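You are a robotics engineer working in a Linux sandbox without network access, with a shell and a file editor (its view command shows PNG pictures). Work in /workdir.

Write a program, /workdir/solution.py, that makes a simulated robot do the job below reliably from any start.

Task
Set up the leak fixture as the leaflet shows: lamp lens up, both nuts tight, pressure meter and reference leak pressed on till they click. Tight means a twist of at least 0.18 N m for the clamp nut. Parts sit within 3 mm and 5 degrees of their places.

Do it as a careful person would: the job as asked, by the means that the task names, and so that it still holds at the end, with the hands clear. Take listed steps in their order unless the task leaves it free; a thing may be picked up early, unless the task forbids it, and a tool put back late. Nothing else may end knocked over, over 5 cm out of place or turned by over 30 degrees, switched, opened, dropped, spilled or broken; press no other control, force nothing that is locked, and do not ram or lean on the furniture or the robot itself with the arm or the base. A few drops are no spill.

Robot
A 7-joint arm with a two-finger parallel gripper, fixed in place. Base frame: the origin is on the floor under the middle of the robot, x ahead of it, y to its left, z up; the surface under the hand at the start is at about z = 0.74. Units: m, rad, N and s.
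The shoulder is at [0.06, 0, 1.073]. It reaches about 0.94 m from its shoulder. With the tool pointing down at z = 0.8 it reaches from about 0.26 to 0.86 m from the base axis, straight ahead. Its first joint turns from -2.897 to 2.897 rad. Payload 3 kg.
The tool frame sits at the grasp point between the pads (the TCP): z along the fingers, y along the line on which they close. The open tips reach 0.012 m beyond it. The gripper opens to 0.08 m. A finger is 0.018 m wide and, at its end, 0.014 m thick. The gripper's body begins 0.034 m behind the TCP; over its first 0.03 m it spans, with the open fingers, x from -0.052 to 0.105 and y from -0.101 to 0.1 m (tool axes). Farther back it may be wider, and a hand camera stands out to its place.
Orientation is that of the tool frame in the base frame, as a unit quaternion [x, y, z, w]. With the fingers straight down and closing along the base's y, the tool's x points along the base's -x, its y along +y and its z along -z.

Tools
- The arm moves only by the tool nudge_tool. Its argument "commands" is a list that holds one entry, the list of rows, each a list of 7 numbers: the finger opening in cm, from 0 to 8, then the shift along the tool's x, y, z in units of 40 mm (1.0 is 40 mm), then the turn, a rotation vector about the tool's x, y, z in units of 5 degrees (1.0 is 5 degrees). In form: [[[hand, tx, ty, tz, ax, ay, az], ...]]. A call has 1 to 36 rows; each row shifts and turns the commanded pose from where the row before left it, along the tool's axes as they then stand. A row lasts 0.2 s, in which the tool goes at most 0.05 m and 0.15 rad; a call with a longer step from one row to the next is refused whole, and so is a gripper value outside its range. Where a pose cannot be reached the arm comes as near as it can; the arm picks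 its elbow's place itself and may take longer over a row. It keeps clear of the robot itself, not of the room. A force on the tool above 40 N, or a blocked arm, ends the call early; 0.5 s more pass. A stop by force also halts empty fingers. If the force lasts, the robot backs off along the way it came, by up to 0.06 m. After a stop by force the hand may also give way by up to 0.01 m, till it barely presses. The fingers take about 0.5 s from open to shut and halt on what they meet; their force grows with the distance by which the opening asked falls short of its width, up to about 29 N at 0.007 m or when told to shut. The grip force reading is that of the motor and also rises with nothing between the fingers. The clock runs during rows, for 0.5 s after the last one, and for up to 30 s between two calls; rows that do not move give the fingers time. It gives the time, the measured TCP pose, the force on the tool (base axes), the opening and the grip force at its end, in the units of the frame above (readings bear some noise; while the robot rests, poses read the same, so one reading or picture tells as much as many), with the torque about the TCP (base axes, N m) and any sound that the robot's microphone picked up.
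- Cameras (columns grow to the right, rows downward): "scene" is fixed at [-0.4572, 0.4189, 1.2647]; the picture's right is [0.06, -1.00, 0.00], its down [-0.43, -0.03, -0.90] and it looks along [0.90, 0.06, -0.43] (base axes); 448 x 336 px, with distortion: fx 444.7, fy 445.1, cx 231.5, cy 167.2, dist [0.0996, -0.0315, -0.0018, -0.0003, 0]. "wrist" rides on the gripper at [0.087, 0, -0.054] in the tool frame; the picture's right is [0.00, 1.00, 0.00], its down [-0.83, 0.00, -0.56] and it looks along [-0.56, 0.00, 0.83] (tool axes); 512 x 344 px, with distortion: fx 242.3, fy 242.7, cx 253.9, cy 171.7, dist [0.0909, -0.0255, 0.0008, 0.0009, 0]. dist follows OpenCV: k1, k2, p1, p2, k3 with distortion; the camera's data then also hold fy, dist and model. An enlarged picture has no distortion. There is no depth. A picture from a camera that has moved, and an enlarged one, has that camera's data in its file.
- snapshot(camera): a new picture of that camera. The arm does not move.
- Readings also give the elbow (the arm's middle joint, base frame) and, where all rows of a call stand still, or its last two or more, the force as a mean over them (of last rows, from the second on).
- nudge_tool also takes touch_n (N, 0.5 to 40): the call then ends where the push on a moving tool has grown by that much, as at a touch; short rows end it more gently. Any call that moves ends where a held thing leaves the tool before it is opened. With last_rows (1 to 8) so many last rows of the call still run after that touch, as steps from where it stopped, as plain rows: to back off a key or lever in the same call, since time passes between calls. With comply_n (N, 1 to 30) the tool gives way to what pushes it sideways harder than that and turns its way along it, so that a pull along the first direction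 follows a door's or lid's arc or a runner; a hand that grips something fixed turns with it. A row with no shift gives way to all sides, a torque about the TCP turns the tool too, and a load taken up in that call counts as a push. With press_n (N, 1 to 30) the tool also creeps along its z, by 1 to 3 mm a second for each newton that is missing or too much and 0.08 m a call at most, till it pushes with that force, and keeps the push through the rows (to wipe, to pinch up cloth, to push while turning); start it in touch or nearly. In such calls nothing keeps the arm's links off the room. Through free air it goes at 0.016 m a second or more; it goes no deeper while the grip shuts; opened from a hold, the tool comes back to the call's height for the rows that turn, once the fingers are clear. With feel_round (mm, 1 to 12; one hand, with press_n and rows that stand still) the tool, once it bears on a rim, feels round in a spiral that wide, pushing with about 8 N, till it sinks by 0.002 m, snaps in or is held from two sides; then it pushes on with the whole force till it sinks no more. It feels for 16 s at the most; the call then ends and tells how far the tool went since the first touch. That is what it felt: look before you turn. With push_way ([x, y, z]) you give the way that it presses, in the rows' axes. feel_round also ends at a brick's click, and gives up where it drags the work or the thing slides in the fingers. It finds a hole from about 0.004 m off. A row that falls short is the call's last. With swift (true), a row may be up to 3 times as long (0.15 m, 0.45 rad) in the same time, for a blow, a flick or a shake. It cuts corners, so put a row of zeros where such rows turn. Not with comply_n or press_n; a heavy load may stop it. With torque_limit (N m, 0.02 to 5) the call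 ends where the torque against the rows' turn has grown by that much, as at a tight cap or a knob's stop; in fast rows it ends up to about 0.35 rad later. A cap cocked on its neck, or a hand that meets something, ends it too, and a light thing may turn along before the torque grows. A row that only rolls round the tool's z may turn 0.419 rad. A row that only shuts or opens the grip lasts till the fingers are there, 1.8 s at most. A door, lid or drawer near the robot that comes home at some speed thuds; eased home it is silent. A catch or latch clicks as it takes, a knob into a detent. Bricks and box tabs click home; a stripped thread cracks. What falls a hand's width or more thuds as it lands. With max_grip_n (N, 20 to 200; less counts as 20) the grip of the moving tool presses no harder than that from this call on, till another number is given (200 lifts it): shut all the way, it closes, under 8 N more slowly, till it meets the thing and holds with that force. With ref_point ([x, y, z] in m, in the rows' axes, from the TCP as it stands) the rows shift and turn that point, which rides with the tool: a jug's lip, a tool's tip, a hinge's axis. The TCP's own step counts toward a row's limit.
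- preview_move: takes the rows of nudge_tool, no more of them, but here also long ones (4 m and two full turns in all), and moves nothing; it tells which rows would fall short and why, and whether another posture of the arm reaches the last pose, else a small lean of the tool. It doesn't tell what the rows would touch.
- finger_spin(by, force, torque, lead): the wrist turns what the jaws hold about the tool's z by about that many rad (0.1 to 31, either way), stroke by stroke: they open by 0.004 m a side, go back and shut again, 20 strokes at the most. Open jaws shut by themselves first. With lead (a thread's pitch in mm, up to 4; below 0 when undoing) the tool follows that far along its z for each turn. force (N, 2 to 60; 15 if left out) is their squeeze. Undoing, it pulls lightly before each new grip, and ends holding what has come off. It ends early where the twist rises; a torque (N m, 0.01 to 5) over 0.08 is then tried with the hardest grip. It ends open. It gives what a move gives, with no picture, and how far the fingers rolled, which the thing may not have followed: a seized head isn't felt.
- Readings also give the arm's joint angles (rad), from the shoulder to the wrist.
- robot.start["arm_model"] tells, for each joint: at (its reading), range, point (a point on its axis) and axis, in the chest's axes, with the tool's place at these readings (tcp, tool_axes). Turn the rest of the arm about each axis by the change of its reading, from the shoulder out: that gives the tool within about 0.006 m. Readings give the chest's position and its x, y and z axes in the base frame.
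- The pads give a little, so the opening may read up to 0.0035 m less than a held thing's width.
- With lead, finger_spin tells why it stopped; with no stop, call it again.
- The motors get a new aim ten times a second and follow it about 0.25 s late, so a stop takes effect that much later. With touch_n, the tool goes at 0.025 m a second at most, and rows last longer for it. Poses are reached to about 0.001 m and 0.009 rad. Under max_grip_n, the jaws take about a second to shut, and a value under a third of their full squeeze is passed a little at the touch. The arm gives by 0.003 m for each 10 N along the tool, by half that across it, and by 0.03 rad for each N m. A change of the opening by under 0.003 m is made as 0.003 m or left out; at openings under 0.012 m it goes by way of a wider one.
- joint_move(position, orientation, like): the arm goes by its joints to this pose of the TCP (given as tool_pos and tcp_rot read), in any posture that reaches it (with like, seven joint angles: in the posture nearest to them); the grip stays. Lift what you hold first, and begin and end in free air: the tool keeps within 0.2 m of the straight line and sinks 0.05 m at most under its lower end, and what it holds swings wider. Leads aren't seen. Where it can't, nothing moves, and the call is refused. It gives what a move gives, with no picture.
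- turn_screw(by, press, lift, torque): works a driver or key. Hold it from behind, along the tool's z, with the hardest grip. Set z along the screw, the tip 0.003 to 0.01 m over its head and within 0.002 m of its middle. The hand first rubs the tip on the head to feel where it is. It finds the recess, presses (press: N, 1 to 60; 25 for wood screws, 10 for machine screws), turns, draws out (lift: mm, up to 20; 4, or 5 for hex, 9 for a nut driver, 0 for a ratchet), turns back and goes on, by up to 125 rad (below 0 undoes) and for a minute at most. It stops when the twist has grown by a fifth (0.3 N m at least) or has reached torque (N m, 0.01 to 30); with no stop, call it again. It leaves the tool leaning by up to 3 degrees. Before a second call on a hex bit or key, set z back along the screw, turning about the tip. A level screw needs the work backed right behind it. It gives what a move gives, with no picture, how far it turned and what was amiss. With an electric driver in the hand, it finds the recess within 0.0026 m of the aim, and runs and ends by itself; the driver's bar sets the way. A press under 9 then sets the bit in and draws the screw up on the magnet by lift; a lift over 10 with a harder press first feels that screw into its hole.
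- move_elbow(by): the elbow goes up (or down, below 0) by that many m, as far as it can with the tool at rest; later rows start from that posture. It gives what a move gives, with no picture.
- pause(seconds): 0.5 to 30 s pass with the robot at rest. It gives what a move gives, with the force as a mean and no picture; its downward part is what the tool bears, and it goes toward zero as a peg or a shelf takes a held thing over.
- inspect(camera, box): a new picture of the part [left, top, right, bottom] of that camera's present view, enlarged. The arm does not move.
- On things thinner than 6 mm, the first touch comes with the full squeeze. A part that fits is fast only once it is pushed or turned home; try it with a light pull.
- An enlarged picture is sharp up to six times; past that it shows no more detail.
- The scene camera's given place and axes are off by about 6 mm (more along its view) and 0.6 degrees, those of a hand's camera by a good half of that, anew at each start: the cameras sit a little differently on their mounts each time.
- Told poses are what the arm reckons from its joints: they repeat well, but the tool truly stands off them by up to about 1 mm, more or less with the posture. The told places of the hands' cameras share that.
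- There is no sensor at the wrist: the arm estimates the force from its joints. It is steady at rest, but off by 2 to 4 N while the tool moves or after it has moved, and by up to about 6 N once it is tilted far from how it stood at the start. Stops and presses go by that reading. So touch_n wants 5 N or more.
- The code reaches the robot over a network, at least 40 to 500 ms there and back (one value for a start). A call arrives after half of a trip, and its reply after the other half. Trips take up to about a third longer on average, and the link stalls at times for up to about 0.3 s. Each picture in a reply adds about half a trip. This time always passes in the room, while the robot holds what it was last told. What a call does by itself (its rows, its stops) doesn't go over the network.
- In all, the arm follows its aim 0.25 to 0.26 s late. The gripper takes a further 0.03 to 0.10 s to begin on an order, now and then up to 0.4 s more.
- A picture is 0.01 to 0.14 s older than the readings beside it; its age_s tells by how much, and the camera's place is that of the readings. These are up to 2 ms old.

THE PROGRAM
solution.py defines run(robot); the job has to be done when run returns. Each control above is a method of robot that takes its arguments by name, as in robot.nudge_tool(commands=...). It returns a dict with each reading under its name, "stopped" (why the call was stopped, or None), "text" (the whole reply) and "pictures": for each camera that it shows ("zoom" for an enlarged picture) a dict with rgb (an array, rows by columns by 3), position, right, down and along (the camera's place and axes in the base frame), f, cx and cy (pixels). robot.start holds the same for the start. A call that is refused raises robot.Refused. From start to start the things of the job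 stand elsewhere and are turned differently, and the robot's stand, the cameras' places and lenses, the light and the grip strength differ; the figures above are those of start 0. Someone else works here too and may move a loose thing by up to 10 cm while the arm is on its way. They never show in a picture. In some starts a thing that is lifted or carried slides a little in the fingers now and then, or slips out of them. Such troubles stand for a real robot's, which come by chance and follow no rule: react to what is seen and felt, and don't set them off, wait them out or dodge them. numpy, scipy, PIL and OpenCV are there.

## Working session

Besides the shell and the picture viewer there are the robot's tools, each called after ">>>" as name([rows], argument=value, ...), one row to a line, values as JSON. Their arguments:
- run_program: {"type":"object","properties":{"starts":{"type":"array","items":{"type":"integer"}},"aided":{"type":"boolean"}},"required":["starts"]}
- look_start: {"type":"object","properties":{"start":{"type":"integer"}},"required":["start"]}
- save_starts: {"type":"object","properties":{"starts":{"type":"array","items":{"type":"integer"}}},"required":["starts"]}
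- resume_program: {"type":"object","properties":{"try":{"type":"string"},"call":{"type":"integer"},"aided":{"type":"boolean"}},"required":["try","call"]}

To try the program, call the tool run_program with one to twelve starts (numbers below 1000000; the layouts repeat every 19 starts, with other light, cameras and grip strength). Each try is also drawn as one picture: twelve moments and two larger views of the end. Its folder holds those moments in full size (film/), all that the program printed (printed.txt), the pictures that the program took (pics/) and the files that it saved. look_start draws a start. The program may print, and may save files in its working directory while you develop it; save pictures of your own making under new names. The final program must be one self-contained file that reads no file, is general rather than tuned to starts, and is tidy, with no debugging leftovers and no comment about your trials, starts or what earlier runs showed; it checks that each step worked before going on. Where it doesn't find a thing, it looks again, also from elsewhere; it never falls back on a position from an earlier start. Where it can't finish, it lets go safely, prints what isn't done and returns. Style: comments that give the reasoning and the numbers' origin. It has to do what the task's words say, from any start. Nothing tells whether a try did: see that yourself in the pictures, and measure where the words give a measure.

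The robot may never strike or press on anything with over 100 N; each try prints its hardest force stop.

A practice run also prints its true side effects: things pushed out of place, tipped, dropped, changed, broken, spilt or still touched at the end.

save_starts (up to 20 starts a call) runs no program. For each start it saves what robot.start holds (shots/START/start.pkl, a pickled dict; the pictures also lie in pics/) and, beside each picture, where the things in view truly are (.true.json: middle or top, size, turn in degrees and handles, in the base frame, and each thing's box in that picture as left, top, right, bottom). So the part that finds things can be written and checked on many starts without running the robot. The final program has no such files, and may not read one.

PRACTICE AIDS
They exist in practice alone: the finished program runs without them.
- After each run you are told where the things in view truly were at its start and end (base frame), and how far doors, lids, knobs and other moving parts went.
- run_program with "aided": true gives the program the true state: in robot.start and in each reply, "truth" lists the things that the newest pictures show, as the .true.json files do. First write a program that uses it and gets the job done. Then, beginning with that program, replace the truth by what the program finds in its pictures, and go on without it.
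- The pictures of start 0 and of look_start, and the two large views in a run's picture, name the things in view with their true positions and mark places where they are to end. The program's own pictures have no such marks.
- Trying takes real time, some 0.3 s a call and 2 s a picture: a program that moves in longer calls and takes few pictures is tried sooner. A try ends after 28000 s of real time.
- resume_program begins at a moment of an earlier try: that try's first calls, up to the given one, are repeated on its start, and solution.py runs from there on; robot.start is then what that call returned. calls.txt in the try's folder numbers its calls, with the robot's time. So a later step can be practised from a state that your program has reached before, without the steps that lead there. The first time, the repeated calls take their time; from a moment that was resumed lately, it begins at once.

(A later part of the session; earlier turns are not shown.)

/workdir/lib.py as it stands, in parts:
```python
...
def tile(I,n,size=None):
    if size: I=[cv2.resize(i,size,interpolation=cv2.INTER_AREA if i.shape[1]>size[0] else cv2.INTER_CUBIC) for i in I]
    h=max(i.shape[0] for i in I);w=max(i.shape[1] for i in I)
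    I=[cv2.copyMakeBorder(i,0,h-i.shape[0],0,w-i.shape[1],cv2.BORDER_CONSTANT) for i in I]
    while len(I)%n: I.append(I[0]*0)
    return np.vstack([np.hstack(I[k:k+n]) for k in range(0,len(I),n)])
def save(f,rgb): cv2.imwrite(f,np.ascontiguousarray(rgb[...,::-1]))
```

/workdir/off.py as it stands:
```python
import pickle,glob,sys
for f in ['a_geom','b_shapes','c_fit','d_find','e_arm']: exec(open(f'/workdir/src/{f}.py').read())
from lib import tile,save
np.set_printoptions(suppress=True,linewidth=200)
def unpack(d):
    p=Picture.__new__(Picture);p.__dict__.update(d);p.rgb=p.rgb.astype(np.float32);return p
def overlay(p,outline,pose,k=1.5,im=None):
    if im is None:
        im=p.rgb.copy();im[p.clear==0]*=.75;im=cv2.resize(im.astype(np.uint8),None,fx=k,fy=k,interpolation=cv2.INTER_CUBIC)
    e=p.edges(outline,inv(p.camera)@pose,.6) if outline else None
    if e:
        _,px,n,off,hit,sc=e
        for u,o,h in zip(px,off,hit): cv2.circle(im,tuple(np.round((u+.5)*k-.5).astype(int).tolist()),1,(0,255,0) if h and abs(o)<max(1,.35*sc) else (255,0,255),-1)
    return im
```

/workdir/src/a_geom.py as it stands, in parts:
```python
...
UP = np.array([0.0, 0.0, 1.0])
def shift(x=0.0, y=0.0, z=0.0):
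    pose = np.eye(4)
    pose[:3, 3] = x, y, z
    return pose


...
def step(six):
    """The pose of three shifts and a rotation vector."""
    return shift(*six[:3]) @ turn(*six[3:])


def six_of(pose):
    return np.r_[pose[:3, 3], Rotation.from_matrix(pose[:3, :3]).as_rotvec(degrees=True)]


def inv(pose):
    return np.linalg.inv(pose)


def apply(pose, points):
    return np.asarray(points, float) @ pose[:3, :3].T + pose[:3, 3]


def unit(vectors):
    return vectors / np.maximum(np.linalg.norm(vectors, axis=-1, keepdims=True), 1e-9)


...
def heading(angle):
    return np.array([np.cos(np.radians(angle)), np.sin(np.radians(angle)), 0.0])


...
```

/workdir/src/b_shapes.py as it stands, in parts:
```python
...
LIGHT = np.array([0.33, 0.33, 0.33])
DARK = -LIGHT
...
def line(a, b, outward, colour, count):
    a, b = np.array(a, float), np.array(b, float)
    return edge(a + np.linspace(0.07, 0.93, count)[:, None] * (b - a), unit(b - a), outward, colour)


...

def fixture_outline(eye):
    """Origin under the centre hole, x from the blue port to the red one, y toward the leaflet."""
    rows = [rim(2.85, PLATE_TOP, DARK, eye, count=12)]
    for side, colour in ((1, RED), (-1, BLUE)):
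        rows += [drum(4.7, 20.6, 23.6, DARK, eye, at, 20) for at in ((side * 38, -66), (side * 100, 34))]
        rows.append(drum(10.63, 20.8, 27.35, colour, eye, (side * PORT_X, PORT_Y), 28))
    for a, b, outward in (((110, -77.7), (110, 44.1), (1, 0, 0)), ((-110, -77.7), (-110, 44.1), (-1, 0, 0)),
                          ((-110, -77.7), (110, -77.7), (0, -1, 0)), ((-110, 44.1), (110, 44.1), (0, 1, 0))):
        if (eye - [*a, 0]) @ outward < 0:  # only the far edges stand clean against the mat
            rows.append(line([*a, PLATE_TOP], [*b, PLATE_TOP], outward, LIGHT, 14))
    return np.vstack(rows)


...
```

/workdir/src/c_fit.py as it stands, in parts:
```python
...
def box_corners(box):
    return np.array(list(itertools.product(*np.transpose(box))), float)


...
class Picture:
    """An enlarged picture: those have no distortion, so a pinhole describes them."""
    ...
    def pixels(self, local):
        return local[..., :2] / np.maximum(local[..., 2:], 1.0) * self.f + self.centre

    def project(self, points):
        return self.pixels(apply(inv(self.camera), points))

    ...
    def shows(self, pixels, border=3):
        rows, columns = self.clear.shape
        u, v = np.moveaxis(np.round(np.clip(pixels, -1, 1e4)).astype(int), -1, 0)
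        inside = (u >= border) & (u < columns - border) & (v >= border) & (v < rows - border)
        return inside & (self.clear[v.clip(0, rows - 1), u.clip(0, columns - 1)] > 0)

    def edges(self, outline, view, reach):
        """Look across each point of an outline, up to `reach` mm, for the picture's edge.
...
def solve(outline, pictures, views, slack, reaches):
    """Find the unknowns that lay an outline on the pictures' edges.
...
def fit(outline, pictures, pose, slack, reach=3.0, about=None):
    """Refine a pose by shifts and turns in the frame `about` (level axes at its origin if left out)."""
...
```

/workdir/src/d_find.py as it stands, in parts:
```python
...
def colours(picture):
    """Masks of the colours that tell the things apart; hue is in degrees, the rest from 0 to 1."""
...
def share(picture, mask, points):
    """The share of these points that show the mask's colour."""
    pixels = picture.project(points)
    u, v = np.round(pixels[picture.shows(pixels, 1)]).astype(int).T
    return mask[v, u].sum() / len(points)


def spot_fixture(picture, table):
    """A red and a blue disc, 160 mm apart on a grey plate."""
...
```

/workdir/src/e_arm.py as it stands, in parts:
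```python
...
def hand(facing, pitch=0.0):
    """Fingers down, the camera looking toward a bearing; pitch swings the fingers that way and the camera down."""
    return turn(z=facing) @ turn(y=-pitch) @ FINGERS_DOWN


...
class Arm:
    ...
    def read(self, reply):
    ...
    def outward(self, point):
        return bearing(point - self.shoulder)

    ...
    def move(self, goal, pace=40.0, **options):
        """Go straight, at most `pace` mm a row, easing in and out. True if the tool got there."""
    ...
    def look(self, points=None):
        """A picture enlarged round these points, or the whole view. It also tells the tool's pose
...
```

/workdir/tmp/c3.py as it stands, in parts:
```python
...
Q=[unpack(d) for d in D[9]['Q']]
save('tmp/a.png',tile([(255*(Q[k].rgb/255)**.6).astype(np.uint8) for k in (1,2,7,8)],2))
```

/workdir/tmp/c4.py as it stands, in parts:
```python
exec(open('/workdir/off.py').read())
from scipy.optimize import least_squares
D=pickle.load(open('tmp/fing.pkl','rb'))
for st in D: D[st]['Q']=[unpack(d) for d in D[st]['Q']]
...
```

```bash
cd /workdir && cat > tmp/c5.py <<'E'
exec(open('/workdir/off.py').read())
D=pickle.load(open('tmp/fing.pkl','rb'))
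for st in D: D[st]['Q']=[unpack(d) for d in D[st]['Q']]
E={'B':([(8.1,9.45,12.0),(8.45,9.35,-4.2)],(0,-1,0),1),'C':([(8.1,14.35,10.5),(8.55,14.25,-4.8)],(0,1,0),1),
'D':([(8.9,8.0,-5.15),(-9.35,8.0,-5.1)],(0,-1,0),1),'F':([(8.55,15.2,-4.6),(9.9,25.05,-21.5)],(0,1,0),1),
'G':([(-9.5,7.8,-4.9),(-10.3,13.05,-13.95)],(0,-1,0),1),'A':([(6.7,10.1,11.9),(6.65,13.6,11.95)],(0,0,1),1),'E':([(-8.15,2,-5.2),(-8.25,8,-5.3)],(-1,0,0),-1)}
names=list(E);sts=list(D)
def ends(k,x):
    e=np.array(E[k][0],float);t=unit(e[1]-e[0]);u=unit(np.cross(t,[.3,.1,.9]));v=np.cross(t,u)
    return e+x.reshape(2,2)@np.array([u,v])
x=np.zeros(4*len(names)+6*len(sts))
def camof(j,x): return D[sts[j]]['cam']@D[sts[j]]['mount']@step(x[4*len(names)+6*j:][:6])
for reach in (1.2,.6,.4,.3):
    M=[]
    for j,st in enumerate(sts):
        for p in D[st]['Q']:
            p.clear[:]=1
            for i,k in enumerate(names):
              for s in (1,-1):
                _,o,c=E[k];e=ends(k,x[4*i:4*i+4])*[1,s,1];view=inv(camof(j,x))@shift(y=s*p.opening/2)
                rows=line(e[0],e[1],np.array(o)*[1,s,1],LIGHT*c,10)
                r=p.edges(lambda eye:rows,view,reach)
                if r is None: continue
                pts,px,n,off,hit,sc=r
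                t=(pts-e[0])@(e[1]-e[0])/np.sum((e[1]-e[0])**2)
                if hit.sum(): M.append((j,p,i,t[hit],(px+n*off[:,None])[hit],n[hit],sc,s))
    def res(x):
        cams=[inv(camof(j,x)) for j in range(len(sts))];es=[ends(k,x[4*i:4*i+4]) for i,k in enumerate(names)]
        out=[]
        for j,p,i,t,px,n,sc,s in M:
            e=es[i];X=(e[0]+t[:,None]*(e[1]-e[0])+[0,p.opening/2,0])*[1,s,1]
            out.append(np.sum((p.pixels(apply(cams[j],X))-px)*n,1)/sc/.1)
        return out
    pri=np.r_[np.full(4*len(names),1.),np.tile([.3,.3,.3,.05,.05,.08],len(sts))]
    for it in range(2):
        r=np.concatenate(res(x));J=np.stack([(np.concatenate(res(x+1e-3*v))-r)/1e-3 for v in np.eye(len(x))],1) if it==0 else J
        w=.3/(1+(r/(reach*3))**2)
        x=x-np.linalg.solve(J.T@(J*w[:,None])+np.diag(pri**-2),J.T@(r*w)+x/pri**2)
    print(reach,len(r),np.median(abs(r))*.1)
R=res(x)
for i,k in enumerate(names):
    r=np.concatenate([r for r,m in zip(R,M) if m[2]==i]);print(k,ends(k,x[4*i:4*i+4]).round(2).tolist(),len(r),(np.median(abs(r))*.1).round(3))
print(x[4*len(names):].reshape(-1,6).round(2))
EE=[(ends(k,x[4*i:4*i+4]),np.array(E[k][1]),E[k][2]) for i,k in enumerate(names)]
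def fo(o): return lambda eye: np.vstack([line(*((e+[0,o/2,0])*[1,s,1]),out*[1,s,1],LIGHT*c,14) for e,out,c in EE for s in (1,-1)])
for j,st in enumerate(sts):
    print(st,six_of(inv(D[st]['cam'])@camof(j,x)).round(2))
    for k in (0,3,6):
        p=D[st]['Q'][k]
        y,sc=solve(fo(p.opening),[p],lambda y:[inv(D[st]['cam']@step(y))],[4,4,4,.5,.5,.5],[7,5,3,2,1,.6,.4,.4])
        print('   ',round(p.opening),y.round(2),round(sc,2),'TCP err',(inv(D[st]['cam']@step(y))[:3,3]-inv(camof(j,x))[:3,3]).round(2))
E
python3 tmp/c5.py
```

```text
1.2 4242 0.045557443620113124
0.6 4241 0.03767048389779036
0.4 4215 0.03672322429044688
0.3 4200 0.03600634983079085
B [[8.22, 9.42, 12.0], [8.37, 9.37, -4.2]] 621 0.052
C [[8.2, 14.32, 10.5], [8.46, 14.32, -4.8]] 629 0.044
D [[8.9, 7.99, -5.21], [-9.35, 7.97, -5.21]] 640 0.039
F [[8.57, 15.18, -4.61], [9.9, 25.04, -21.51]] 620 0.032
G [[-9.44, 7.75, -4.93], [-10.32, 13.04, -13.95]] 494 0.045
A [[6.5, 10.1, 12.03], [6.26, 13.59, 12.21]] 640 0.03
E [[-8.01, 2.0, -5.3], [-8.23, 8.0, -5.35]] 556 0.021
[[-0.1  -0.15  0.17  0.01  0.01 -0.12]
 [-0.07 -0.62 -0.19  0.03 -0.02 -0.07]
 [-0.38  0.45 -0.19 -0.04  0.08 -0.05]
 [-0.04  0.3   0.2   0.   -0.01 -0.1 ]]
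12 [ 0.82 -2.1   0.24 -0.01  0.27  0.25]
    80 [ 0.61 -2.12  0.27 -0.05  0.37  0.18] 0.93 TCP err [-0.01 -0.04 -0.  ]
    50 [ 0.93 -1.99  0.09  0.07  0.25  0.27] 0.93 TCP err [-0.07  0.03  0.09]
    20 [ 0.95 -1.93  0.22  0.07  0.21  0.28] 0.95 TCP err [-0.02 -0.04 -0.04]
3 [-0.22 -1.4  -1.07  0.29 -0.05  0.24]
    80 [-0.46 -1.32 -1.07  0.32  0.07  0.18] 0.92 TCP err [-0.01 -0.03 -0.02]
    50 [-0.39 -1.33 -1.19  0.31  0.05  0.19] 0.98 TCP err [-0.04 -0.04  0.1 ]
    20 [-0.35 -1.32 -1.12  0.34  0.02  0.18] 0.98 TCP err [-0.03 -0.01  0.01]
9 [-2.81 -1.29 -1.34  0.12  0.06  0.27]
    80 [-2.93 -1.27 -1.36  0.13  0.15  0.25] 0.98 TCP err [-0.05 -0.01  0.01]
    50 [-3.02 -1.33 -1.29  0.08  0.19  0.23] 1.0 TCP err [-0.05 -0.03 -0.02]
    20 [-3.13 -1.2  -1.23  0.13  0.22  0.18] 0.89 TCP err [-0.01 -0.07 -0.11]
5 [ 3.87 -1.57  0.23 -0.61  0.1   0.18]
    80 [ 3.84 -1.33 -0.01 -0.44  0.14  0.17] 0.91 TCP err [-0.04  0.04  0.11]
    50 [ 3.7  -1.32  0.09 -0.47  0.22  0.14] 0.92 TCP err [-0.05 -0.03  0.02]
    20 [ 3.78 -1.3   0.23 -0.48  0.15  0.15] 0.96 TCP err [-0.01 -0.06 -0.1 ]
```

```bash
cd /workdir
python3 - <<'E'
s=open('src/b_shapes.py').read()
a=s.index('def fixture_outline')
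s=s[:a]+'''def finger_outline(opening):
    """In the tool frame: the crisp edges of the pale fingers and their dark pads, from the pads' faces."""
    edges = (((8.22, 9.42, 12.0), (8.37, 9.37, -4.2), (0, -1, 0), LIGHT),
             ((8.2, 14.32, 10.5), (8.46, 14.32, -4.8), (0, 1, 0), LIGHT),
             ((8.9, 7.99, -5.21), (-9.35, 7.97, -5.21), (0, -1, 0), LIGHT),
             ((8.57, 15.18, -4.61), (9.9, 25.04, -21.51), (0, 1, 0), LIGHT),
             ((-9.44, 7.75, -4.93), (-10.32, 13.04, -13.95), (0, -1, 0), LIGHT),
             ((6.5, 10.1, 12.03), (6.26, 13.59, 12.21), (0, 0, 1), LIGHT),
             ((-8.01, 2.0, -5.3), (-8.23, 8.0, -5.35), (-1, 0, 0), DARK))
    rows = np.vstack([line(a, b, outward, colour, 14) for a, b, outward, colour in edges])
    rows[:, 1] += opening / 2
    return np.vstack([rows, rows * ([1, -1, 1] * 3 + [1, 1, 1])])


'''+s[a:]
open('src/b_shapes.py','w').write(s)
s=open('src/e_arm.py').read()
s+='''
    def calibrate(self):
        """Find how the camera sits on the hand from where it shows the fingers. True if they were clear to see."""
        pictures = []
        for _ in range(2):
            pictures.append(self.look(apply(self.pose, box_corners([[-9, -60, -24], [9, 60, 14]]))))
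            pictures[-1].clear[:] = 1
        outline = finger_outline(self.opening)
        # The mount is said to be off by 3 to 4 mm and a third of a degree.
        x, score = solve(lambda eye: outline, pictures, lambda x: [inv(self.camera @ step(x))] * 2,
                         [4, 4, 4, 0.5, 0.5, 0.5], [9, 7, 5, 3, 2, 1, 0.6, 0.4, 0.4])
        if score > 0.75:
            self.mount, self.mount_doubt = step(x), 1.2
        return score > 0.75
'''
open('src/e_arm.py','w').write(s)
E
cat > src/z_survey.py <<'E'

import pickle
TABLE=740.0
def run(robot):
    arm=Arm(robot);log={}
    size=robot.start['pictures']['scene']['rgb'].shape
    scene=Picture(robot.inspect(camera='scene',box=[0,0,size[1],size[0]])['pictures']['zoom'])
    mat=colours(scene)['mat']
    bs=np.arange(-120,121,5)
    w=np.array([share(scene,mat,[arm.shoulder*[1,1,0]+r*heading(b)+UP*TABLE for r in range(450,850,20)]) for b in bs])
    mid=(bs*w).sum()/w.sum()
    def station(b,r=530):
        att=hand(b,-12);eye=arm.shoulder*[1,1,0]+r*heading(b)+UP*(TABLE+430)
        return shift(*(eye-(att@arm.camera)[:3,3]))@att
    arm.jaws=50
    arm.move(station(mid,400));ok=arm.calibrate()
    arm.jaws=80
    arm.move(station(mid))
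    p=arm.look();log['first']=p
    F=spot_fixture(p,TABLE);out=arm.outward(F[:3,3])
    plate=apply(F,box_corners([[-120,-88,20],[120,54,20]]))
    z=arm.look(plate);F,s=fit(fixture_outline,[z],F,[5,5,5,0,0,1])
    print(ok,six_of(arm.mount).round(2),six_of(F).round(1),round(s,2))
    S=[];T={}
    for b in (0,28,-28):
        arm.move(station(out+b))
        S.append(arm.look())
        for t in robot.pause(seconds=.5)['truth']: T[(t['name'],tuple(t['centre']))]=t
    pk=lambda p:dict(p.__dict__,rgb=p.rgb.astype(np.uint8))
    pickle.dump(dict(F=F,mount=arm.mount,zoom=pk(z),survey=[pk(p) for p in S],first=pk(log['first']),truth=list(T.values()),start={k:v for k,v in robot.start.items()}),open('log.pkl','wb'))
E
cat src/a_geom.py src/b_shapes.py src/c_fit.py src/d_find.py src/e_arm.py src/z_survey.py > solution.py; grep -i -m3 "stop" runs/008_start3/calls.txt
```

```text
(no output)
```

>>> run_program(starts=[0,1,2,3,4,5,6,7,8,9], aided=true)

```text
start 0: the program ran to its end; ended at 17 s after 16 calls; force stops 0; side effects: none; picture: runs/010_start0/film.png
truly, at the start (base frame, m): nylon nest middle [0.302, 0.602, 0.758], turned 61.0 degrees; seal ring middle [0.233, 0.748, 0.755], turned 157.0 degrees; deck lamp middle [0.132, 0.661, 0.757], turned 36.0 degrees; test bell middle [0.455, 0.704, 0.755], turned -133.0 degrees; clamp bar middle [0.805, 0.28, 0.747], turned 77.0 degrees; pressure meter middle [0.607, 0.147, 0.759], turned 138.0 degrees; reference leak middle [0.595, 0.336, 0.751], turned 59.0 degrees; clamp nut middle [0.644, 0.577, 0.75], turned 132.0 degrees; clamp nut middle [0.697, 0.521, 0.75], turned -71.0 degrees; seal rest middle [0.233, 0.748, 0.746], turned 67.0 degrees
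truly, at the end (base frame, m): nylon nest middle [0.302, 0.602, 0.758], turned 61.0 degrees; seal ring middle [0.233, 0.748, 0.755], turned 157.0 degrees; deck lamp middle [0.132, 0.661, 0.757], turned 36.0 degrees; test bell middle [0.455, 0.704, 0.755], turned -133.0 degrees; clamp bar middle [0.805, 0.28, 0.747], turned 77.0 degrees; pressure meter middle [0.607, 0.147, 0.759], turned 138.0 degrees; reference leak middle [0.595, 0.336, 0.751], turned 59.0 degrees; clamp nut middle [0.644, 0.577, 0.75], turned 132.0 degrees; clamp nut middle [0.697, 0.521, 0.75], turned -71.0 degrees
True [ 1.51  2.33 -0.48  0.16  0.12 -0.4 ] [505.3 505.2 740.1   0.    0.  -44.8] 0.88

start 1: the program ran to its end; ended at 23 s after 16 calls; force stops 0; side effects: none; picture: runs/010_start1/film.png
truly, at the start (base frame, m): nylon nest middle [0.365, 0.572, 0.758], turned -93.0 degrees; seal ring middle [0.214, 0.558, 0.755], turned 172.0 degrees; deck lamp middle [0.383, 0.462, 0.757], turned -45.0 degrees; test bell middle [0.455, 0.7, 0.755], turned -66.0 degrees; clamp bar middle [0.66, 0.292, 0.747], turned 33.0 degrees; pressure meter middle [0.715, 0.448, 0.759], turned 133.0 degrees; reference leak middle [0.773, 0.263, 0.751], turned 22.0 degrees; clamp nut middle [0.912, 0.25, 0.75], turned -119.0 degrees; clamp nut middle [0.831, 0.242, 0.75], turned 118.0 degrees
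truly, at the end (base frame, m): nylon nest middle [0.365, 0.572, 0.758], turned -93.0 degrees; seal ring middle [0.214, 0.558, 0.755], turned 172.0 degrees; deck lamp middle [0.383, 0.462, 0.757], turned -45.0 degrees; test bell middle [0.455, 0.7, 0.755], turned -66.0 degrees; clamp bar middle [0.66, 0.292, 0.747], turned 33.0 degrees; pressure meter middle [0.715, 0.448, 0.759], turned 133.0 degrees; reference leak middle [0.773, 0.263, 0.751], turned 22.0 degrees; clamp nut middle [0.912, 0.25, 0.75], turned -119.0 degrees; clamp nut middle [0.831, 0.242, 0.75], turned 118.0 degrees
True [-0.41  5.64  3.4   0.19  0.21  0.08] [575.1 435.5 739.6   0.    0.  -44.9] 0.9

start 2: the program ran to its end; ended at 24 s after 16 calls; force stops 0; side effects: none; picture: runs/010_start2/film.png
truly, at the start (base frame, m): nylon nest middle [0.439, 0.74, 0.758], turned -106.0 degrees; seal ring middle [0.22, 0.755, 0.755], turned 120.0 degrees; deck lamp middle [0.575, 0.58, 0.757], turned -23.0 degrees; test bell middle [0.256, 0.633, 0.755], turned 107.0 degrees; clamp bar middle [0.755, 0.149, 0.747], turned -99.0 degrees; pressure meter middle [0.429, 0.411, 0.759], turned -124.0 degrees; reference leak middle [0.674, 0.501, 0.751], turned 40.0 degrees; clamp nut middle [0.584, 0.362, 0.75], turned 74.0 degrees; clamp nut middle [0.567, 0.293, 0.75], turned 139.0 degrees
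truly, at the end (base frame, m): nylon nest middle [0.439, 0.74, 0.758], turned -106.0 degrees; seal ring middle [0.22, 0.755, 0.755], turned 120.0 degrees; deck lamp middle [0.575, 0.58, 0.757], turned -23.0 degrees; test bell middle [0.256, 0.633, 0.755], turned 107.0 degrees; clamp bar middle [0.755, 0.149, 0.747], turned -99.0 degrees; pressure meter middle [0.429, 0.411, 0.759], turned -124.0 degrees; reference leak middle [0.674, 0.501, 0.751], turned 40.0 degrees; clamp nut middle [0.584, 0.362, 0.75], turned 74.0 degrees; clamp nut middle [0.567, 0.293, 0.75], turned 139.0 degrees
True [ 0.13 -0.97 -2.77  0.06  0.39  0.06] [503.2 505.6 740.9   0.    0.  -44.8] 0.86

start 3: the program ran to its end; ended at 25 s after 16 calls; force stops 0; side effects: none; picture: runs/010_start3/film.png
truly, at the start (base frame, m): nylon nest middle [0.435, 0.562, 0.758], turned 105.0 degrees; seal ring middle [0.341, 0.476, 0.755], turned 159.0 degrees; deck lamp middle [0.638, 0.524, 0.757], turned 95.0 degrees; test bell middle [0.342, 0.7, 0.755], turned -1.0 degrees; clamp bar middle [0.448, 0.191, 0.747], turned -113.0 degrees; pressure meter middle [0.708, 0.251, 0.759], turned -64.0 degrees; reference leak middle [0.776, 0.021, 0.751], turned 136.0 degrees; clamp nut middle [0.695, 0.471, 0.75], turned -168.0 degrees; clamp nut middle [0.779, 0.228, 0.75], turned 172.0 degrees; seal rest middle [0.341, 0.476, 0.746], turned 69.0 degrees
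truly, at the end (base frame, m): nylon nest middle [0.435, 0.562, 0.758], turned 105.0 degrees; seal ring middle [0.341, 0.476, 0.755], turned 159.0 degrees; deck lamp middle [0.638, 0.524, 0.757], turned 95.0 degrees; test bell middle [0.342, 0.7, 0.755], turned -1.0 degrees; clamp bar middle [0.448, 0.191, 0.747], turned -113.0 degrees; pressure meter middle [0.708, 0.251, 0.759], turned -64.0 degrees; reference leak middle [0.776, 0.021, 0.751], turned 136.0 degrees; clamp nut middle [0.695, 0.471, 0.75], turned -168.0 degrees; clamp nut middle [0.779, 0.228, 0.75], turned 172.0 degrees
True [-0.61 -1.19 -1.17  0.4   0.16  0.2 ] [609.7 399.1 738.7   0.    0.  -44.9] 0.92

start 4: the program ran to its end; ended at 21 s after 16 calls; force stops 0; side effects: none; picture: runs/010_start4/film.png
truly, at the start (base frame, m): nylon nest middle [0.481, 0.523, 0.758], turned -77.0 degrees; seal ring middle [0.251, 0.525, 0.755], turned 147.0 degrees; deck lamp middle [0.683, 0.497, 0.757], turned -112.0 degrees; test bell middle [0.403, 0.709, 0.755], turned 107.0 degrees; clamp bar middle [0.825, 0.28, 0.747], turned 141.0 degrees; pressure meter middle [0.775, 0.224, 0.759], turned 35.0 degrees; reference leak middle [0.529, 0.201, 0.751], turned -50.0 degrees; clamp nut middle [0.794, 0.036, 0.75], turned 90.0 degrees; clamp nut middle [0.699, 0.254, 0.75], turned -169.0 degrees
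truly, at the end (base frame, m): nylon nest middle [0.481, 0.523, 0.758], turned -77.0 degrees; seal ring middle [0.251, 0.525, 0.755], turned 147.0 degrees; deck lamp middle [0.683, 0.497, 0.757], turned -112.0 degrees; test bell middle [0.403, 0.709, 0.755], turned 107.0 degrees; clamp bar middle [0.825, 0.28, 0.747], turned 141.0 degrees; pressure meter middle [0.775, 0.224, 0.759], turned 35.0 degrees; reference leak middle [0.529, 0.201, 0.751], turned -50.0 degrees; clamp nut middle [0.794, 0.036, 0.75], turned 90.0 degrees; clamp nut middle [0.699, 0.254, 0.75], turned -169.0 degrees
True [ 1.52 -2.14 -4.12  0.42  0.12 -0.4 ] [611.9 399.8 739.5   0.    0.  -44.9] 0.92

start 5: the program ran to its end; ended at 17 s after 16 calls; force stops 0; side effects: none; picture: runs/010_start5/film.png
truly, at the start (base frame, m): nylon nest middle [0.477, 0.686, 0.758], turned -26.0 degrees; seal ring middle [0.273, 0.516, 0.755], turned 108.0 degrees; deck lamp middle [0.422, 0.542, 0.757], turned 156.0 degrees; test bell middle [0.61, 0.566, 0.755], turned -77.0 degrees; clamp bar middle [0.804, 0.37, 0.747], turned -65.0 degrees; pressure meter middle [0.631, 0.207, 0.759], turned 153.0 degrees; reference leak middle [0.793, 0.055, 0.751], turned 177.0 degrees; clamp nut middle [0.715, 0.231, 0.75], turned 0.0 degrees; clamp nut middle [0.698, 0.485, 0.75], turned -120.0 degrees; seal rest middle [0.273, 0.516, 0.746], turned 18.0 degrees
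truly, at the end (base frame, m): nylon nest middle [0.477, 0.686, 0.758], turned -26.0 degrees; seal ring middle [0.273, 0.516, 0.755], turned 108.0 degrees; deck lamp middle [0.422, 0.542, 0.757], turned 156.0 degrees; test bell middle [0.61, 0.566, 0.755], turned -77.0 degrees; clamp bar middle [0.804, 0.37, 0.747], turned -65.0 degrees; pressure meter middle [0.631, 0.207, 0.759], turned 153.0 degrees; reference leak middle [0.793, 0.055, 0.751], turned 177.0 degrees; clamp nut middle [0.715, 0.231, 0.75], turned 0.0 degrees; clamp nut middle [0.698, 0.485, 0.75], turned -120.0 degrees
True [ 3.23 -1.27 -0.23 -0.51  0.35  0.11] [575.4 434.2 739.6   0.    0.  -44.9] 0.93

start 6: the program ran to its end; ended at 18 s after 16 calls; force stops 0; side effects: none; picture: runs/010_start6/film.png
truly, at the start (base frame, m): nylon nest middle [0.303, 0.601, 0.758], turned -30.0 degrees; seal ring middle [0.228, 0.778, 0.755], turned 128.0 degrees; deck lamp middle [0.447, 0.702, 0.757], turned 107.0 degrees; test bell middle [0.571, 0.652, 0.755], turned -127.0 degrees; clamp bar middle [0.745, 0.277, 0.747], turned -71.0 degrees; pressure meter middle [0.436, 0.342, 0.759], turned 19.0 degrees; reference leak middle [0.644, 0.497, 0.751], turned -43.0 degrees; clamp nut middle [0.697, 0.517, 0.75], turned 170.0 degrees; clamp nut middle [0.606, 0.319, 0.75], turned 100.0 degrees
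truly, at the end (base frame, m): nylon nest middle [0.303, 0.601, 0.758], turned -30.0 degrees; seal ring middle [0.228, 0.778, 0.755], turned 128.0 degrees; deck lamp middle [0.447, 0.702, 0.757], turned 107.0 degrees; test bell middle [0.571, 0.652, 0.755], turned -127.0 degrees; clamp bar middle [0.745, 0.277, 0.747], turned -71.0 degrees; pressure meter middle [0.436, 0.342, 0.759], turned 19.0 degrees; reference leak middle [0.644, 0.497, 0.751], turned -43.0 degrees; clamp nut middle [0.697, 0.517, 0.75], turned 170.0 degrees; clamp nut middle [0.606, 0.319, 0.75], turned 100.0 degrees
True [ 2.74 -1.95  1.54  0.24  0.08 -0.38] [504.9 504.3 739.6   0.    0.  -44.8] 0.86

start 7: the program ran to its end; ended at 17 s after 16 calls; force stops 0; side effects: none; picture: runs/010_start7/film.png
truly, at the start (base frame, m): nylon nest middle [0.598, 0.676, 0.758], turned -37.0 degrees; seal ring middle [0.339, 0.506, 0.755], turned 125.0 degrees; deck lamp middle [0.411, 0.395, 0.757], turned 3.0 degrees; test bell middle [0.471, 0.495, 0.755], turned 176.0 degrees; clamp bar middle [0.822, 0.123, 0.747], turned -108.0 degrees; pressure meter middle [0.669, 0.43, 0.759], turned -41.0 degrees; reference leak middle [0.551, 0.164, 0.751], turned -172.0 degrees; clamp nut middle [0.573, 0.514, 0.75], turned 106.0 degrees; clamp nut middle [0.719, 0.171, 0.75], turned -2.0 degrees
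truly, at the end (base frame, m): nylon nest middle [0.598, 0.676, 0.758], turned -37.0 degrees; seal ring middle [0.339, 0.506, 0.755], turned 125.0 degrees; deck lamp middle [0.411, 0.395, 0.757], turned 3.0 degrees; test bell middle [0.471, 0.495, 0.755], turned 176.0 degrees; clamp bar middle [0.822, 0.123, 0.747], turned -108.0 degrees; pressure meter middle [0.669, 0.43, 0.759], turned -41.0 degrees; reference leak middle [0.551, 0.164, 0.751], turned -172.0 degrees; clamp nut middle [0.573, 0.514, 0.75], turned 106.0 degrees; clamp nut middle [0.719, 0.171, 0.75], turned -2.0 degrees
True [ 1.29 -1.31  3.12  0.17  0.36 -0.06] [646.3 364.9 739.1   0.    0.  -44.8] 0.9

start 8: the program ran to its end; ended at 27 s after 16 calls; force stops 0; side effects: none; picture: runs/010_start8/film.png
truly, at the start (base frame, m): nylon nest middle [0.282, 0.563, 0.758], turned 15.0 degrees; seal ring middle [0.344, 0.679, 0.755], turned 113.0 degrees; deck lamp middle [0.475, 0.64, 0.757], turned -58.0 degrees; test bell middle [0.617, 0.535, 0.755], turned 78.0 degrees; clamp bar middle [0.763, 0.35, 0.747], turned 94.0 degrees; pressure meter middle [0.553, 0.248, 0.759], turned 168.0 degrees; reference leak middle [0.829, 0.13, 0.751], turned 34.0 degrees; clamp nut middle [0.496, 0.343, 0.75], turned -162.0 degrees; clamp nut middle [0.683, 0.453, 0.75], turned -174.0 degrees; seal rest middle [0.344, 0.679, 0.746], turned 23.0 degrees
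truly, at the end (base frame, m): nylon nest middle [0.282, 0.563, 0.758], turned 15.0 degrees; seal ring middle [0.344, 0.679, 0.755], turned 113.0 degrees; deck lamp middle [0.475, 0.64, 0.757], turned -58.0 degrees; test bell middle [0.617, 0.535, 0.755], turned 78.0 degrees; clamp bar middle [0.763, 0.35, 0.747], turned 94.0 degrees; pressure meter middle [0.553, 0.248, 0.759], turned 168.0 degrees; reference leak middle [0.829, 0.13, 0.751], turned 34.0 degrees; clamp nut middle [0.496, 0.343, 0.75], turned -162.0 degrees; clamp nut middle [0.683, 0.453, 0.75], turned -174.0 degrees
True [ 2.49  0.45  3.87  0.3   0.6  -0.09] [537.1 471.4 741.7   0.    0.  -44.8] 0.83

start 9: the program ran to its end; ended at 17 s after 16 calls; force stops 0; side effects: none; picture: runs/010_start9/film.png
truly, at the start (base frame, m): nylon nest middle [0.2, 0.648, 0.758], turned -83.0 degrees; seal ring middle [0.18, 0.784, 0.755], turned 167.0 degrees; deck lamp middle [0.321, 0.746, 0.757], turned 149.0 degrees; test bell middle [0.533, 0.671, 0.755], turned -103.0 degrees; clamp bar middle [0.679, 0.237, 0.747], turned -116.0 degrees; pressure meter middle [0.518, 0.33, 0.759], turned 40.0 degrees; reference leak middle [0.618, 0.383, 0.751], turned 59.0 degrees; clamp nut middle [0.457, 0.299, 0.75], turned 175.0 degrees; clamp nut middle [0.36, 0.398, 0.75], turned -97.0 degrees
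truly, at the end (base frame, m): nylon nest middle [0.2, 0.648, 0.758], turned -83.0 degrees; seal ring middle [0.18, 0.784, 0.755], turned 167.0 degrees; deck lamp middle [0.321, 0.746, 0.757], turned 149.0 degrees; test bell middle [0.533, 0.671, 0.755], turned -103.0 degrees; clamp bar middle [0.679, 0.237, 0.747], turned -116.0 degrees; pressure meter middle [0.518, 0.33, 0.759], turned 40.0 degrees; reference leak middle [0.618, 0.383, 0.751], turned 59.0 degrees; clamp nut middle [0.457, 0.299, 0.75], turned 175.0 degrees; clamp nut middle [0.36, 0.398, 0.75], turned -97.0 degrees
True [-2.54 -1.13 -1.31  0.24  0.19  0.33] [433.8 576.7 740.8   0.    0.  -44.9] 0.9
```

>>> run_program(starts=[10,11,12,13,14,15,16,17,18], aided=true)

```text
start 10: the program ran to its end; ended at 17 s after 16 calls; force stops 0; side effects: none; picture: runs/011_start10/film.png
truly, at the start (base frame, m): nylon nest middle [0.62, 0.551, 0.758], turned -22.0 degrees; seal ring middle [0.421, 0.666, 0.755], turned 101.0 degrees; deck lamp middle [0.249, 0.578, 0.757], turned -25.0 degrees; test bell middle [0.391, 0.446, 0.755], turned 143.0 degrees; clamp bar middle [0.873, 0.092, 0.747], turned 11.0 degrees; pressure meter middle [0.552, 0.163, 0.759], turned 22.0 degrees; reference leak middle [0.727, 0.19, 0.751], turned 142.0 degrees; clamp nut middle [0.777, 0.363, 0.75], turned -99.0 degrees; clamp nut middle [0.705, 0.125, 0.75], turned -139.0 degrees
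truly, at the end (base frame, m): nylon nest middle [0.62, 0.551, 0.758], turned -22.0 degrees; seal ring middle [0.421, 0.666, 0.755], turned 101.0 degrees; deck lamp middle [0.249, 0.578, 0.757], turned -25.0 degrees; test bell middle [0.391, 0.446, 0.755], turned 143.0 degrees; clamp bar middle [0.873, 0.092, 0.747], turned 11.0 degrees; pressure meter middle [0.552, 0.163, 0.759], turned 22.0 degrees; reference leak middle [0.727, 0.19, 0.751], turned 142.0 degrees; clamp nut middle [0.777, 0.363, 0.75], turned -99.0 degrees; clamp nut middle [0.705, 0.125, 0.75], turned -139.0 degrees
True [-1.78 -1.37 -1.66  0.39 -0.17 -0.14] [610.  398.6 739.4   0.    0.  -44.9] 0.92

start 11: the program ran to its end; ended at 20 s after 16 calls; force stops 0; side effects: none; picture: runs/011_start11/film.png
truly, at the start (base frame, m): nylon nest middle [0.225, 0.494, 0.758], turned 98.0 degrees; seal ring middle [0.09, 0.712, 0.755], turned 146.0 degrees; deck lamp middle [-0.002, 0.774, 0.757], turned 79.0 degrees; test bell middle [0.077, 0.841, 0.755], turned 133.0 degrees; clamp bar middle [0.666, 0.467, 0.747], turned -140.0 degrees; pressure meter middle [0.455, 0.379, 0.759], turned -48.0 degrees; reference leak middle [0.542, 0.543, 0.751], turned 142.0 degrees; clamp nut middle [0.741, 0.441, 0.75], turned -24.0 degrees; clamp nut middle [0.416, 0.453, 0.75], turned 91.0 degrees
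truly, at the end (base frame, m): nylon nest middle [0.225, 0.494, 0.758], turned 98.0 degrees; seal ring middle [0.09, 0.712, 0.755], turned 146.0 degrees; deck lamp middle [-0.002, 0.774, 0.757], turned 79.0 degrees; test bell middle [0.077, 0.841, 0.755], turned 133.0 degrees; clamp bar middle [0.666, 0.467, 0.747], turned -140.0 degrees; pressure meter middle [0.455, 0.379, 0.759], turned -48.0 degrees; reference leak middle [0.542, 0.543, 0.751], turned 142.0 degrees; clamp nut middle [0.741, 0.441, 0.75], turned -24.0 degrees; clamp nut middle [0.416, 0.453, 0.75], turned 91.0 degrees
True [-0.69 -2.08  1.84 -0.29  0.04  0.08] [362.5 646.  739.5   0.    0.  -44.9] 0.89

start 12: the program ran to its end; ended at 22 s after 16 calls; force stops 0; side effects: none; picture: runs/011_start12/film.png
truly, at the start (base frame, m): nylon nest middle [0.237, 0.509, 0.758], turned -103.0 degrees; seal ring middle [0.303, 0.826, 0.755], turned 138.0 degrees; deck lamp middle [0.416, 0.324, 0.757], turned 111.0 degrees; test bell middle [0.332, 0.619, 0.755], turned 64.0 degrees; clamp bar middle [0.672, 0.335, 0.747], turned 130.0 degrees; pressure meter middle [0.754, 0.398, 0.759], turned 131.0 degrees; reference leak middle [0.699, 0.512, 0.751], turned -12.0 degrees; clamp nut middle [0.627, 0.282, 0.75], turned 141.0 degrees; clamp nut middle [0.688, 0.436, 0.75], turned 68.0 degrees
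truly, at the end (base frame, m): nylon nest middle [0.237, 0.509, 0.758], turned -103.0 degrees; seal ring middle [0.303, 0.826, 0.755], turned 138.0 degrees; deck lamp middle [0.416, 0.324, 0.757], turned 111.0 degrees; test bell middle [0.332, 0.619, 0.755], turned 64.0 degrees; clamp bar middle [0.672, 0.335, 0.747], turned 130.0 degrees; pressure meter middle [0.754, 0.398, 0.759], turned 131.0 degrees; reference leak middle [0.699, 0.512, 0.751], turned -12.0 degrees; clamp nut middle [0.627, 0.282, 0.75], turned 141.0 degrees; clamp nut middle [0.688, 0.436, 0.75], turned 68.0 degrees
True [ 0.26 -1.9   0.04  0.2   0.39  0.17] [505.9 502.2 738.6   0.    0.  -44.5] 0.89

start 13: the program ran to its end; ended at 18 s after 16 calls; force stops 0; side effects: none; picture: runs/011_start13/film.png
truly, at the start (base frame, m): nylon nest middle [0.385, 0.378, 0.758], turned -163.0 degrees; seal ring middle [0.183, 0.633, 0.755], turned 170.0 degrees; deck lamp middle [0.402, 0.602, 0.757], turned -60.0 degrees; test bell middle [0.34, 0.773, 0.755], turned 47.0 degrees; clamp bar middle [0.848, 0.348, 0.747], turned -24.0 degrees; pressure meter middle [0.762, 0.151, 0.759], turned -147.0 degrees; reference leak middle [0.555, 0.137, 0.751], turned 177.0 degrees; clamp nut middle [0.428, 0.249, 0.75], turned -179.0 degrees; clamp nut middle [0.679, 0.195, 0.75], turned -75.0 degrees; seal rest middle [0.183, 0.633, 0.746], turned 80.0 degrees
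truly, at the end (base frame, m): nylon nest middle [0.385, 0.378, 0.758], turned -163.0 degrees; seal ring middle [0.183, 0.633, 0.755], turned 170.0 degrees; deck lamp middle [0.402, 0.602, 0.757], turned -60.0 degrees; test bell middle [0.34, 0.773, 0.755], turned 47.0 degrees; clamp bar middle [0.848, 0.348, 0.747], turned -24.0 degrees; pressure meter middle [0.762, 0.151, 0.759], turned -147.0 degrees; reference leak middle [0.555, 0.137, 0.751], turned 177.0 degrees; clamp nut middle [0.428, 0.249, 0.75], turned -179.0 degrees; clamp nut middle [0.679, 0.195, 0.75], turned -75.0 degrees
True [-0.47  4.88 -0.58 -0.05  0.01 -0.05] [539.7 471.8 738.6   0.    0.  -44.8] 0.9

start 14: the program ran to its end; ended at 18 s after 16 calls; force stops 0; side effects: none; picture: runs/011_start14/film.png
truly, at the start (base frame, m): nylon nest middle [0.406, 0.564, 0.758], turned 24.0 degrees; seal ring middle [0.304, 0.676, 0.755], turned 131.0 degrees; deck lamp middle [0.639, 0.516, 0.757], turned -40.0 degrees; test bell middle [0.49, 0.655, 0.755], turned 75.0 degrees; clamp bar middle [0.517, 0.267, 0.747], turned 124.0 degrees; pressure meter middle [0.416, 0.374, 0.759], turned -22.0 degrees; reference leak middle [0.734, 0.467, 0.751], turned -125.0 degrees; clamp nut middle [0.781, 0.421, 0.75], turned 122.0 degrees; clamp nut middle [0.643, 0.278, 0.75], turned -139.0 degrees
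truly, at the end (base frame, m): nylon nest middle [0.406, 0.564, 0.758], turned 24.0 degrees; seal ring middle [0.304, 0.676, 0.755], turned 131.0 degrees; deck lamp middle [0.639, 0.516, 0.757], turned -40.0 degrees; test bell middle [0.49, 0.655, 0.755], turned 75.0 degrees; clamp bar middle [0.517, 0.267, 0.747], turned 124.0 degrees; pressure meter middle [0.416, 0.374, 0.759], turned -22.0 degrees; reference leak middle [0.734, 0.467, 0.751], turned -125.0 degrees; clamp nut middle [0.781, 0.421, 0.75], turned 122.0 degrees; clamp nut middle [0.643, 0.278, 0.75], turned -139.0 degrees
True [ 0.36 -2.   -4.72  0.14  0.1   0.12] [575.6 435.3 740.1   0.    0.  -44.8] 0.89

start 15: the program ran to its end; ended at 21 s after 16 calls; force stops 0; side effects: none; picture: runs/011_start15/film.png
truly, at the start (base frame, m): nylon nest middle [0.53, 0.605, 0.758], turned 0.0 degrees; seal ring middle [0.362, 0.757, 0.755], turned 98.0 degrees; deck lamp middle [0.759, 0.364, 0.757], turned -156.0 degrees; test bell middle [0.424, 0.669, 0.755], turned 158.0 degrees; clamp bar middle [0.753, 0.143, 0.747], turned 60.0 degrees; pressure meter middle [0.736, 0.272, 0.759], turned 158.0 degrees; reference leak middle [0.855, 0.256, 0.751], turned 72.0 degrees; clamp nut middle [0.718, 0.454, 0.75], turned -169.0 degrees; clamp nut middle [0.481, 0.347, 0.75], turned -3.0 degrees
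truly, at the end (base frame, m): nylon nest middle [0.53, 0.605, 0.758], turned 0.0 degrees; seal ring middle [0.362, 0.757, 0.755], turned 98.0 degrees; deck lamp middle [0.759, 0.364, 0.757], turned -156.0 degrees; test bell middle [0.424, 0.669, 0.755], turned 158.0 degrees; clamp bar middle [0.753, 0.143, 0.747], turned 60.0 degrees; pressure meter middle [0.736, 0.272, 0.759], turned 158.0 degrees; reference leak middle [0.855, 0.256, 0.751], turned 72.0 degrees; clamp nut middle [0.718, 0.454, 0.75], turned -169.0 degrees; clamp nut middle [0.481, 0.347, 0.75], turned -3.0 degrees
True [-0.47  2.19 -1.39  0.17  0.38 -0.17] [575.7 435.6 739.6   0.    0.  -44.8] 0.91

start 16: the program ran to its end; ended at 19 s after 16 calls; force stops 0; side effects: none; picture: runs/011_start16/film.png
truly, at the start (base frame, m): nylon nest middle [0.455, 0.556, 0.758], turned -160.0 degrees; seal ring middle [0.367, 0.665, 0.755], turned 136.0 degrees; deck lamp middle [0.434, 0.35, 0.757], turned -44.0 degrees; test bell middle [0.726, 0.484, 0.755], turned 148.0 degrees; clamp bar middle [0.826, 0.362, 0.747], turned -33.0 degrees; pressure meter middle [0.849, 0.165, 0.759], turned 169.0 degrees; reference leak middle [0.744, 0.238, 0.751], turned 56.0 degrees; clamp nut middle [0.658, 0.221, 0.75], turned 128.0 degrees; clamp nut middle [0.683, 0.049, 0.75], turned 120.0 degrees
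truly, at the end (base frame, m): nylon nest middle [0.455, 0.556, 0.758], turned -160.0 degrees; seal ring middle [0.367, 0.665, 0.755], turned 136.0 degrees; deck lamp middle [0.434, 0.35, 0.757], turned -44.0 degrees; test bell middle [0.726, 0.484, 0.755], turned 148.0 degrees; clamp bar middle [0.826, 0.362, 0.747], turned -33.0 degrees; pressure meter middle [0.849, 0.165, 0.759], turned 169.0 degrees; reference leak middle [0.744, 0.238, 0.751], turned 56.0 degrees; clamp nut middle [0.658, 0.221, 0.75], turned 128.0 degrees; clamp nut middle [0.683, 0.049, 0.75], turned 120.0 degrees
True [-0.58 -3.15 -1.28  0.37  0.12 -0.31] [611.5 398.7 739.2   0.    0.  -44.9] 0.92

start 17: the program ran to its end; ended at 17 s after 16 calls; force stops 0; side effects: none; picture: runs/011_start17/film.png
truly, at the start (base frame, m): nylon nest middle [0.374, 0.587, 0.758], turned -168.0 degrees; seal ring middle [0.387, 0.732, 0.755], turned 105.0 degrees; deck lamp middle [0.523, 0.62, 0.757], turned 59.0 degrees; test bell middle [0.158, 0.629, 0.755], turned -67.0 degrees; clamp bar middle [0.485, 0.219, 0.747], turned 173.0 degrees; pressure meter middle [0.462, 0.36, 0.759], turned 145.0 degrees; reference leak middle [0.76, 0.413, 0.751], turned -19.0 degrees; clamp nut middle [0.664, 0.523, 0.75], turned 81.0 degrees; clamp nut middle [0.74, 0.263, 0.75], turned -49.0 degrees
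truly, at the end (base frame, m): nylon nest middle [0.374, 0.587, 0.758], turned -168.0 degrees; seal ring middle [0.387, 0.732, 0.755], turned 105.0 degrees; deck lamp middle [0.523, 0.62, 0.757], turned 59.0 degrees; test bell middle [0.158, 0.629, 0.755], turned -67.0 degrees; clamp bar middle [0.485, 0.219, 0.747], turned 173.0 degrees; pressure meter middle [0.462, 0.36, 0.759], turned 145.0 degrees; reference leak middle [0.76, 0.413, 0.751], turned -19.0 degrees; clamp nut middle [0.664, 0.523, 0.75], turned 81.0 degrees; clamp nut middle [0.74, 0.263, 0.75], turned -49.0 degrees
True [ 0.78  2.2  -1.29  0.17  0.01 -0.24] [540.5 469.3 738.8   0.    0.  -45. ] 0.87

start 18: the program ran to its end; ended at 17 s after 16 calls; force stops 0; side effects: none; picture: runs/011_start18/film.png
truly, at the start (base frame, m): nylon nest middle [0.413, 0.63, 0.758], turned -141.0 degrees; seal ring middle [0.362, 0.726, 0.755], turned 169.0 degrees; deck lamp middle [0.534, 0.578, 0.757], turned -4.0 degrees; test bell middle [0.344, 0.492, 0.755], turned -43.0 degrees; clamp bar middle [0.86, 0.35, 0.747], turned 129.0 degrees; pressure meter middle [0.692, 0.468, 0.759], turned 31.0 degrees; reference leak middle [0.709, 0.188, 0.751], turned 24.0 degrees; clamp nut middle [0.53, 0.126, 0.75], turned -129.0 degrees; clamp nut middle [0.826, 0.22, 0.75], turned -48.0 degrees
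truly, at the end (base frame, m): nylon nest middle [0.413, 0.63, 0.758], turned -141.0 degrees; seal ring middle [0.362, 0.726, 0.755], turned 169.0 degrees; deck lamp middle [0.534, 0.578, 0.757], turned -4.0 degrees; test bell middle [0.344, 0.492, 0.755], turned -43.0 degrees; clamp bar middle [0.86, 0.35, 0.747], turned 129.0 degrees; pressure meter middle [0.692, 0.468, 0.759], turned 31.0 degrees; reference leak middle [0.709, 0.188, 0.751], turned 24.0 degrees; clamp nut middle [0.53, 0.126, 0.75], turned -129.0 degrees; clamp nut middle [0.826, 0.22, 0.75], turned -48.0 degrees
True [-2.08 -0.08 -6.28  0.45  0.14 -0.18] [575.2 434.2 739.7   0.    0.  -44.9] 0.87
```

```bash
cd /workdir && cat >> off.py <<'E'
def survey_log(st):
    L=pickle.load(open(glob.glob(f'/workdir/runs/01[01]_start{st}/log.pkl')[0],'rb'))
    L['survey']=[unpack(d) for d in L['survey']];L['first']=unpack(L['first']);return L
E
python3 - <<'E'
exec(open('/workdir/off.py').read())
ims=[]
for st in range(19):
    L=survey_log(st);F=L['F']
    xs=np.arange(-700,700,2.8);ys=np.arange(400,-400,-2.8);X,Y=np.meshgrid(xs,ys)
    G=apply(F,np.stack([X,Y,0*X+5],-1));best=np.full(X.shape,1e9);im=np.zeros(X.shape+(3,),np.uint8)
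    for p in L['survey']:
        px=p.project(G);d=np.linalg.norm(G-p.camera[:3,3],axis=-1);ok=p.shows(px)&(d<best)
        im[ok]=cv2.remap(p.rgb,px.astype(np.float32),None,cv2.INTER_LINEAR).astype(np.uint8)[ok];best[ok]=d[ok]
    cv2.putText(im,str(st),(5,20),0,.7,(255,255,0),2);ims.append(im)
save('tmp/a.png',tile(ims[:12],3));save('tmp/b.png',tile(ims[12:],3))
E
```

```text
(no output)
```

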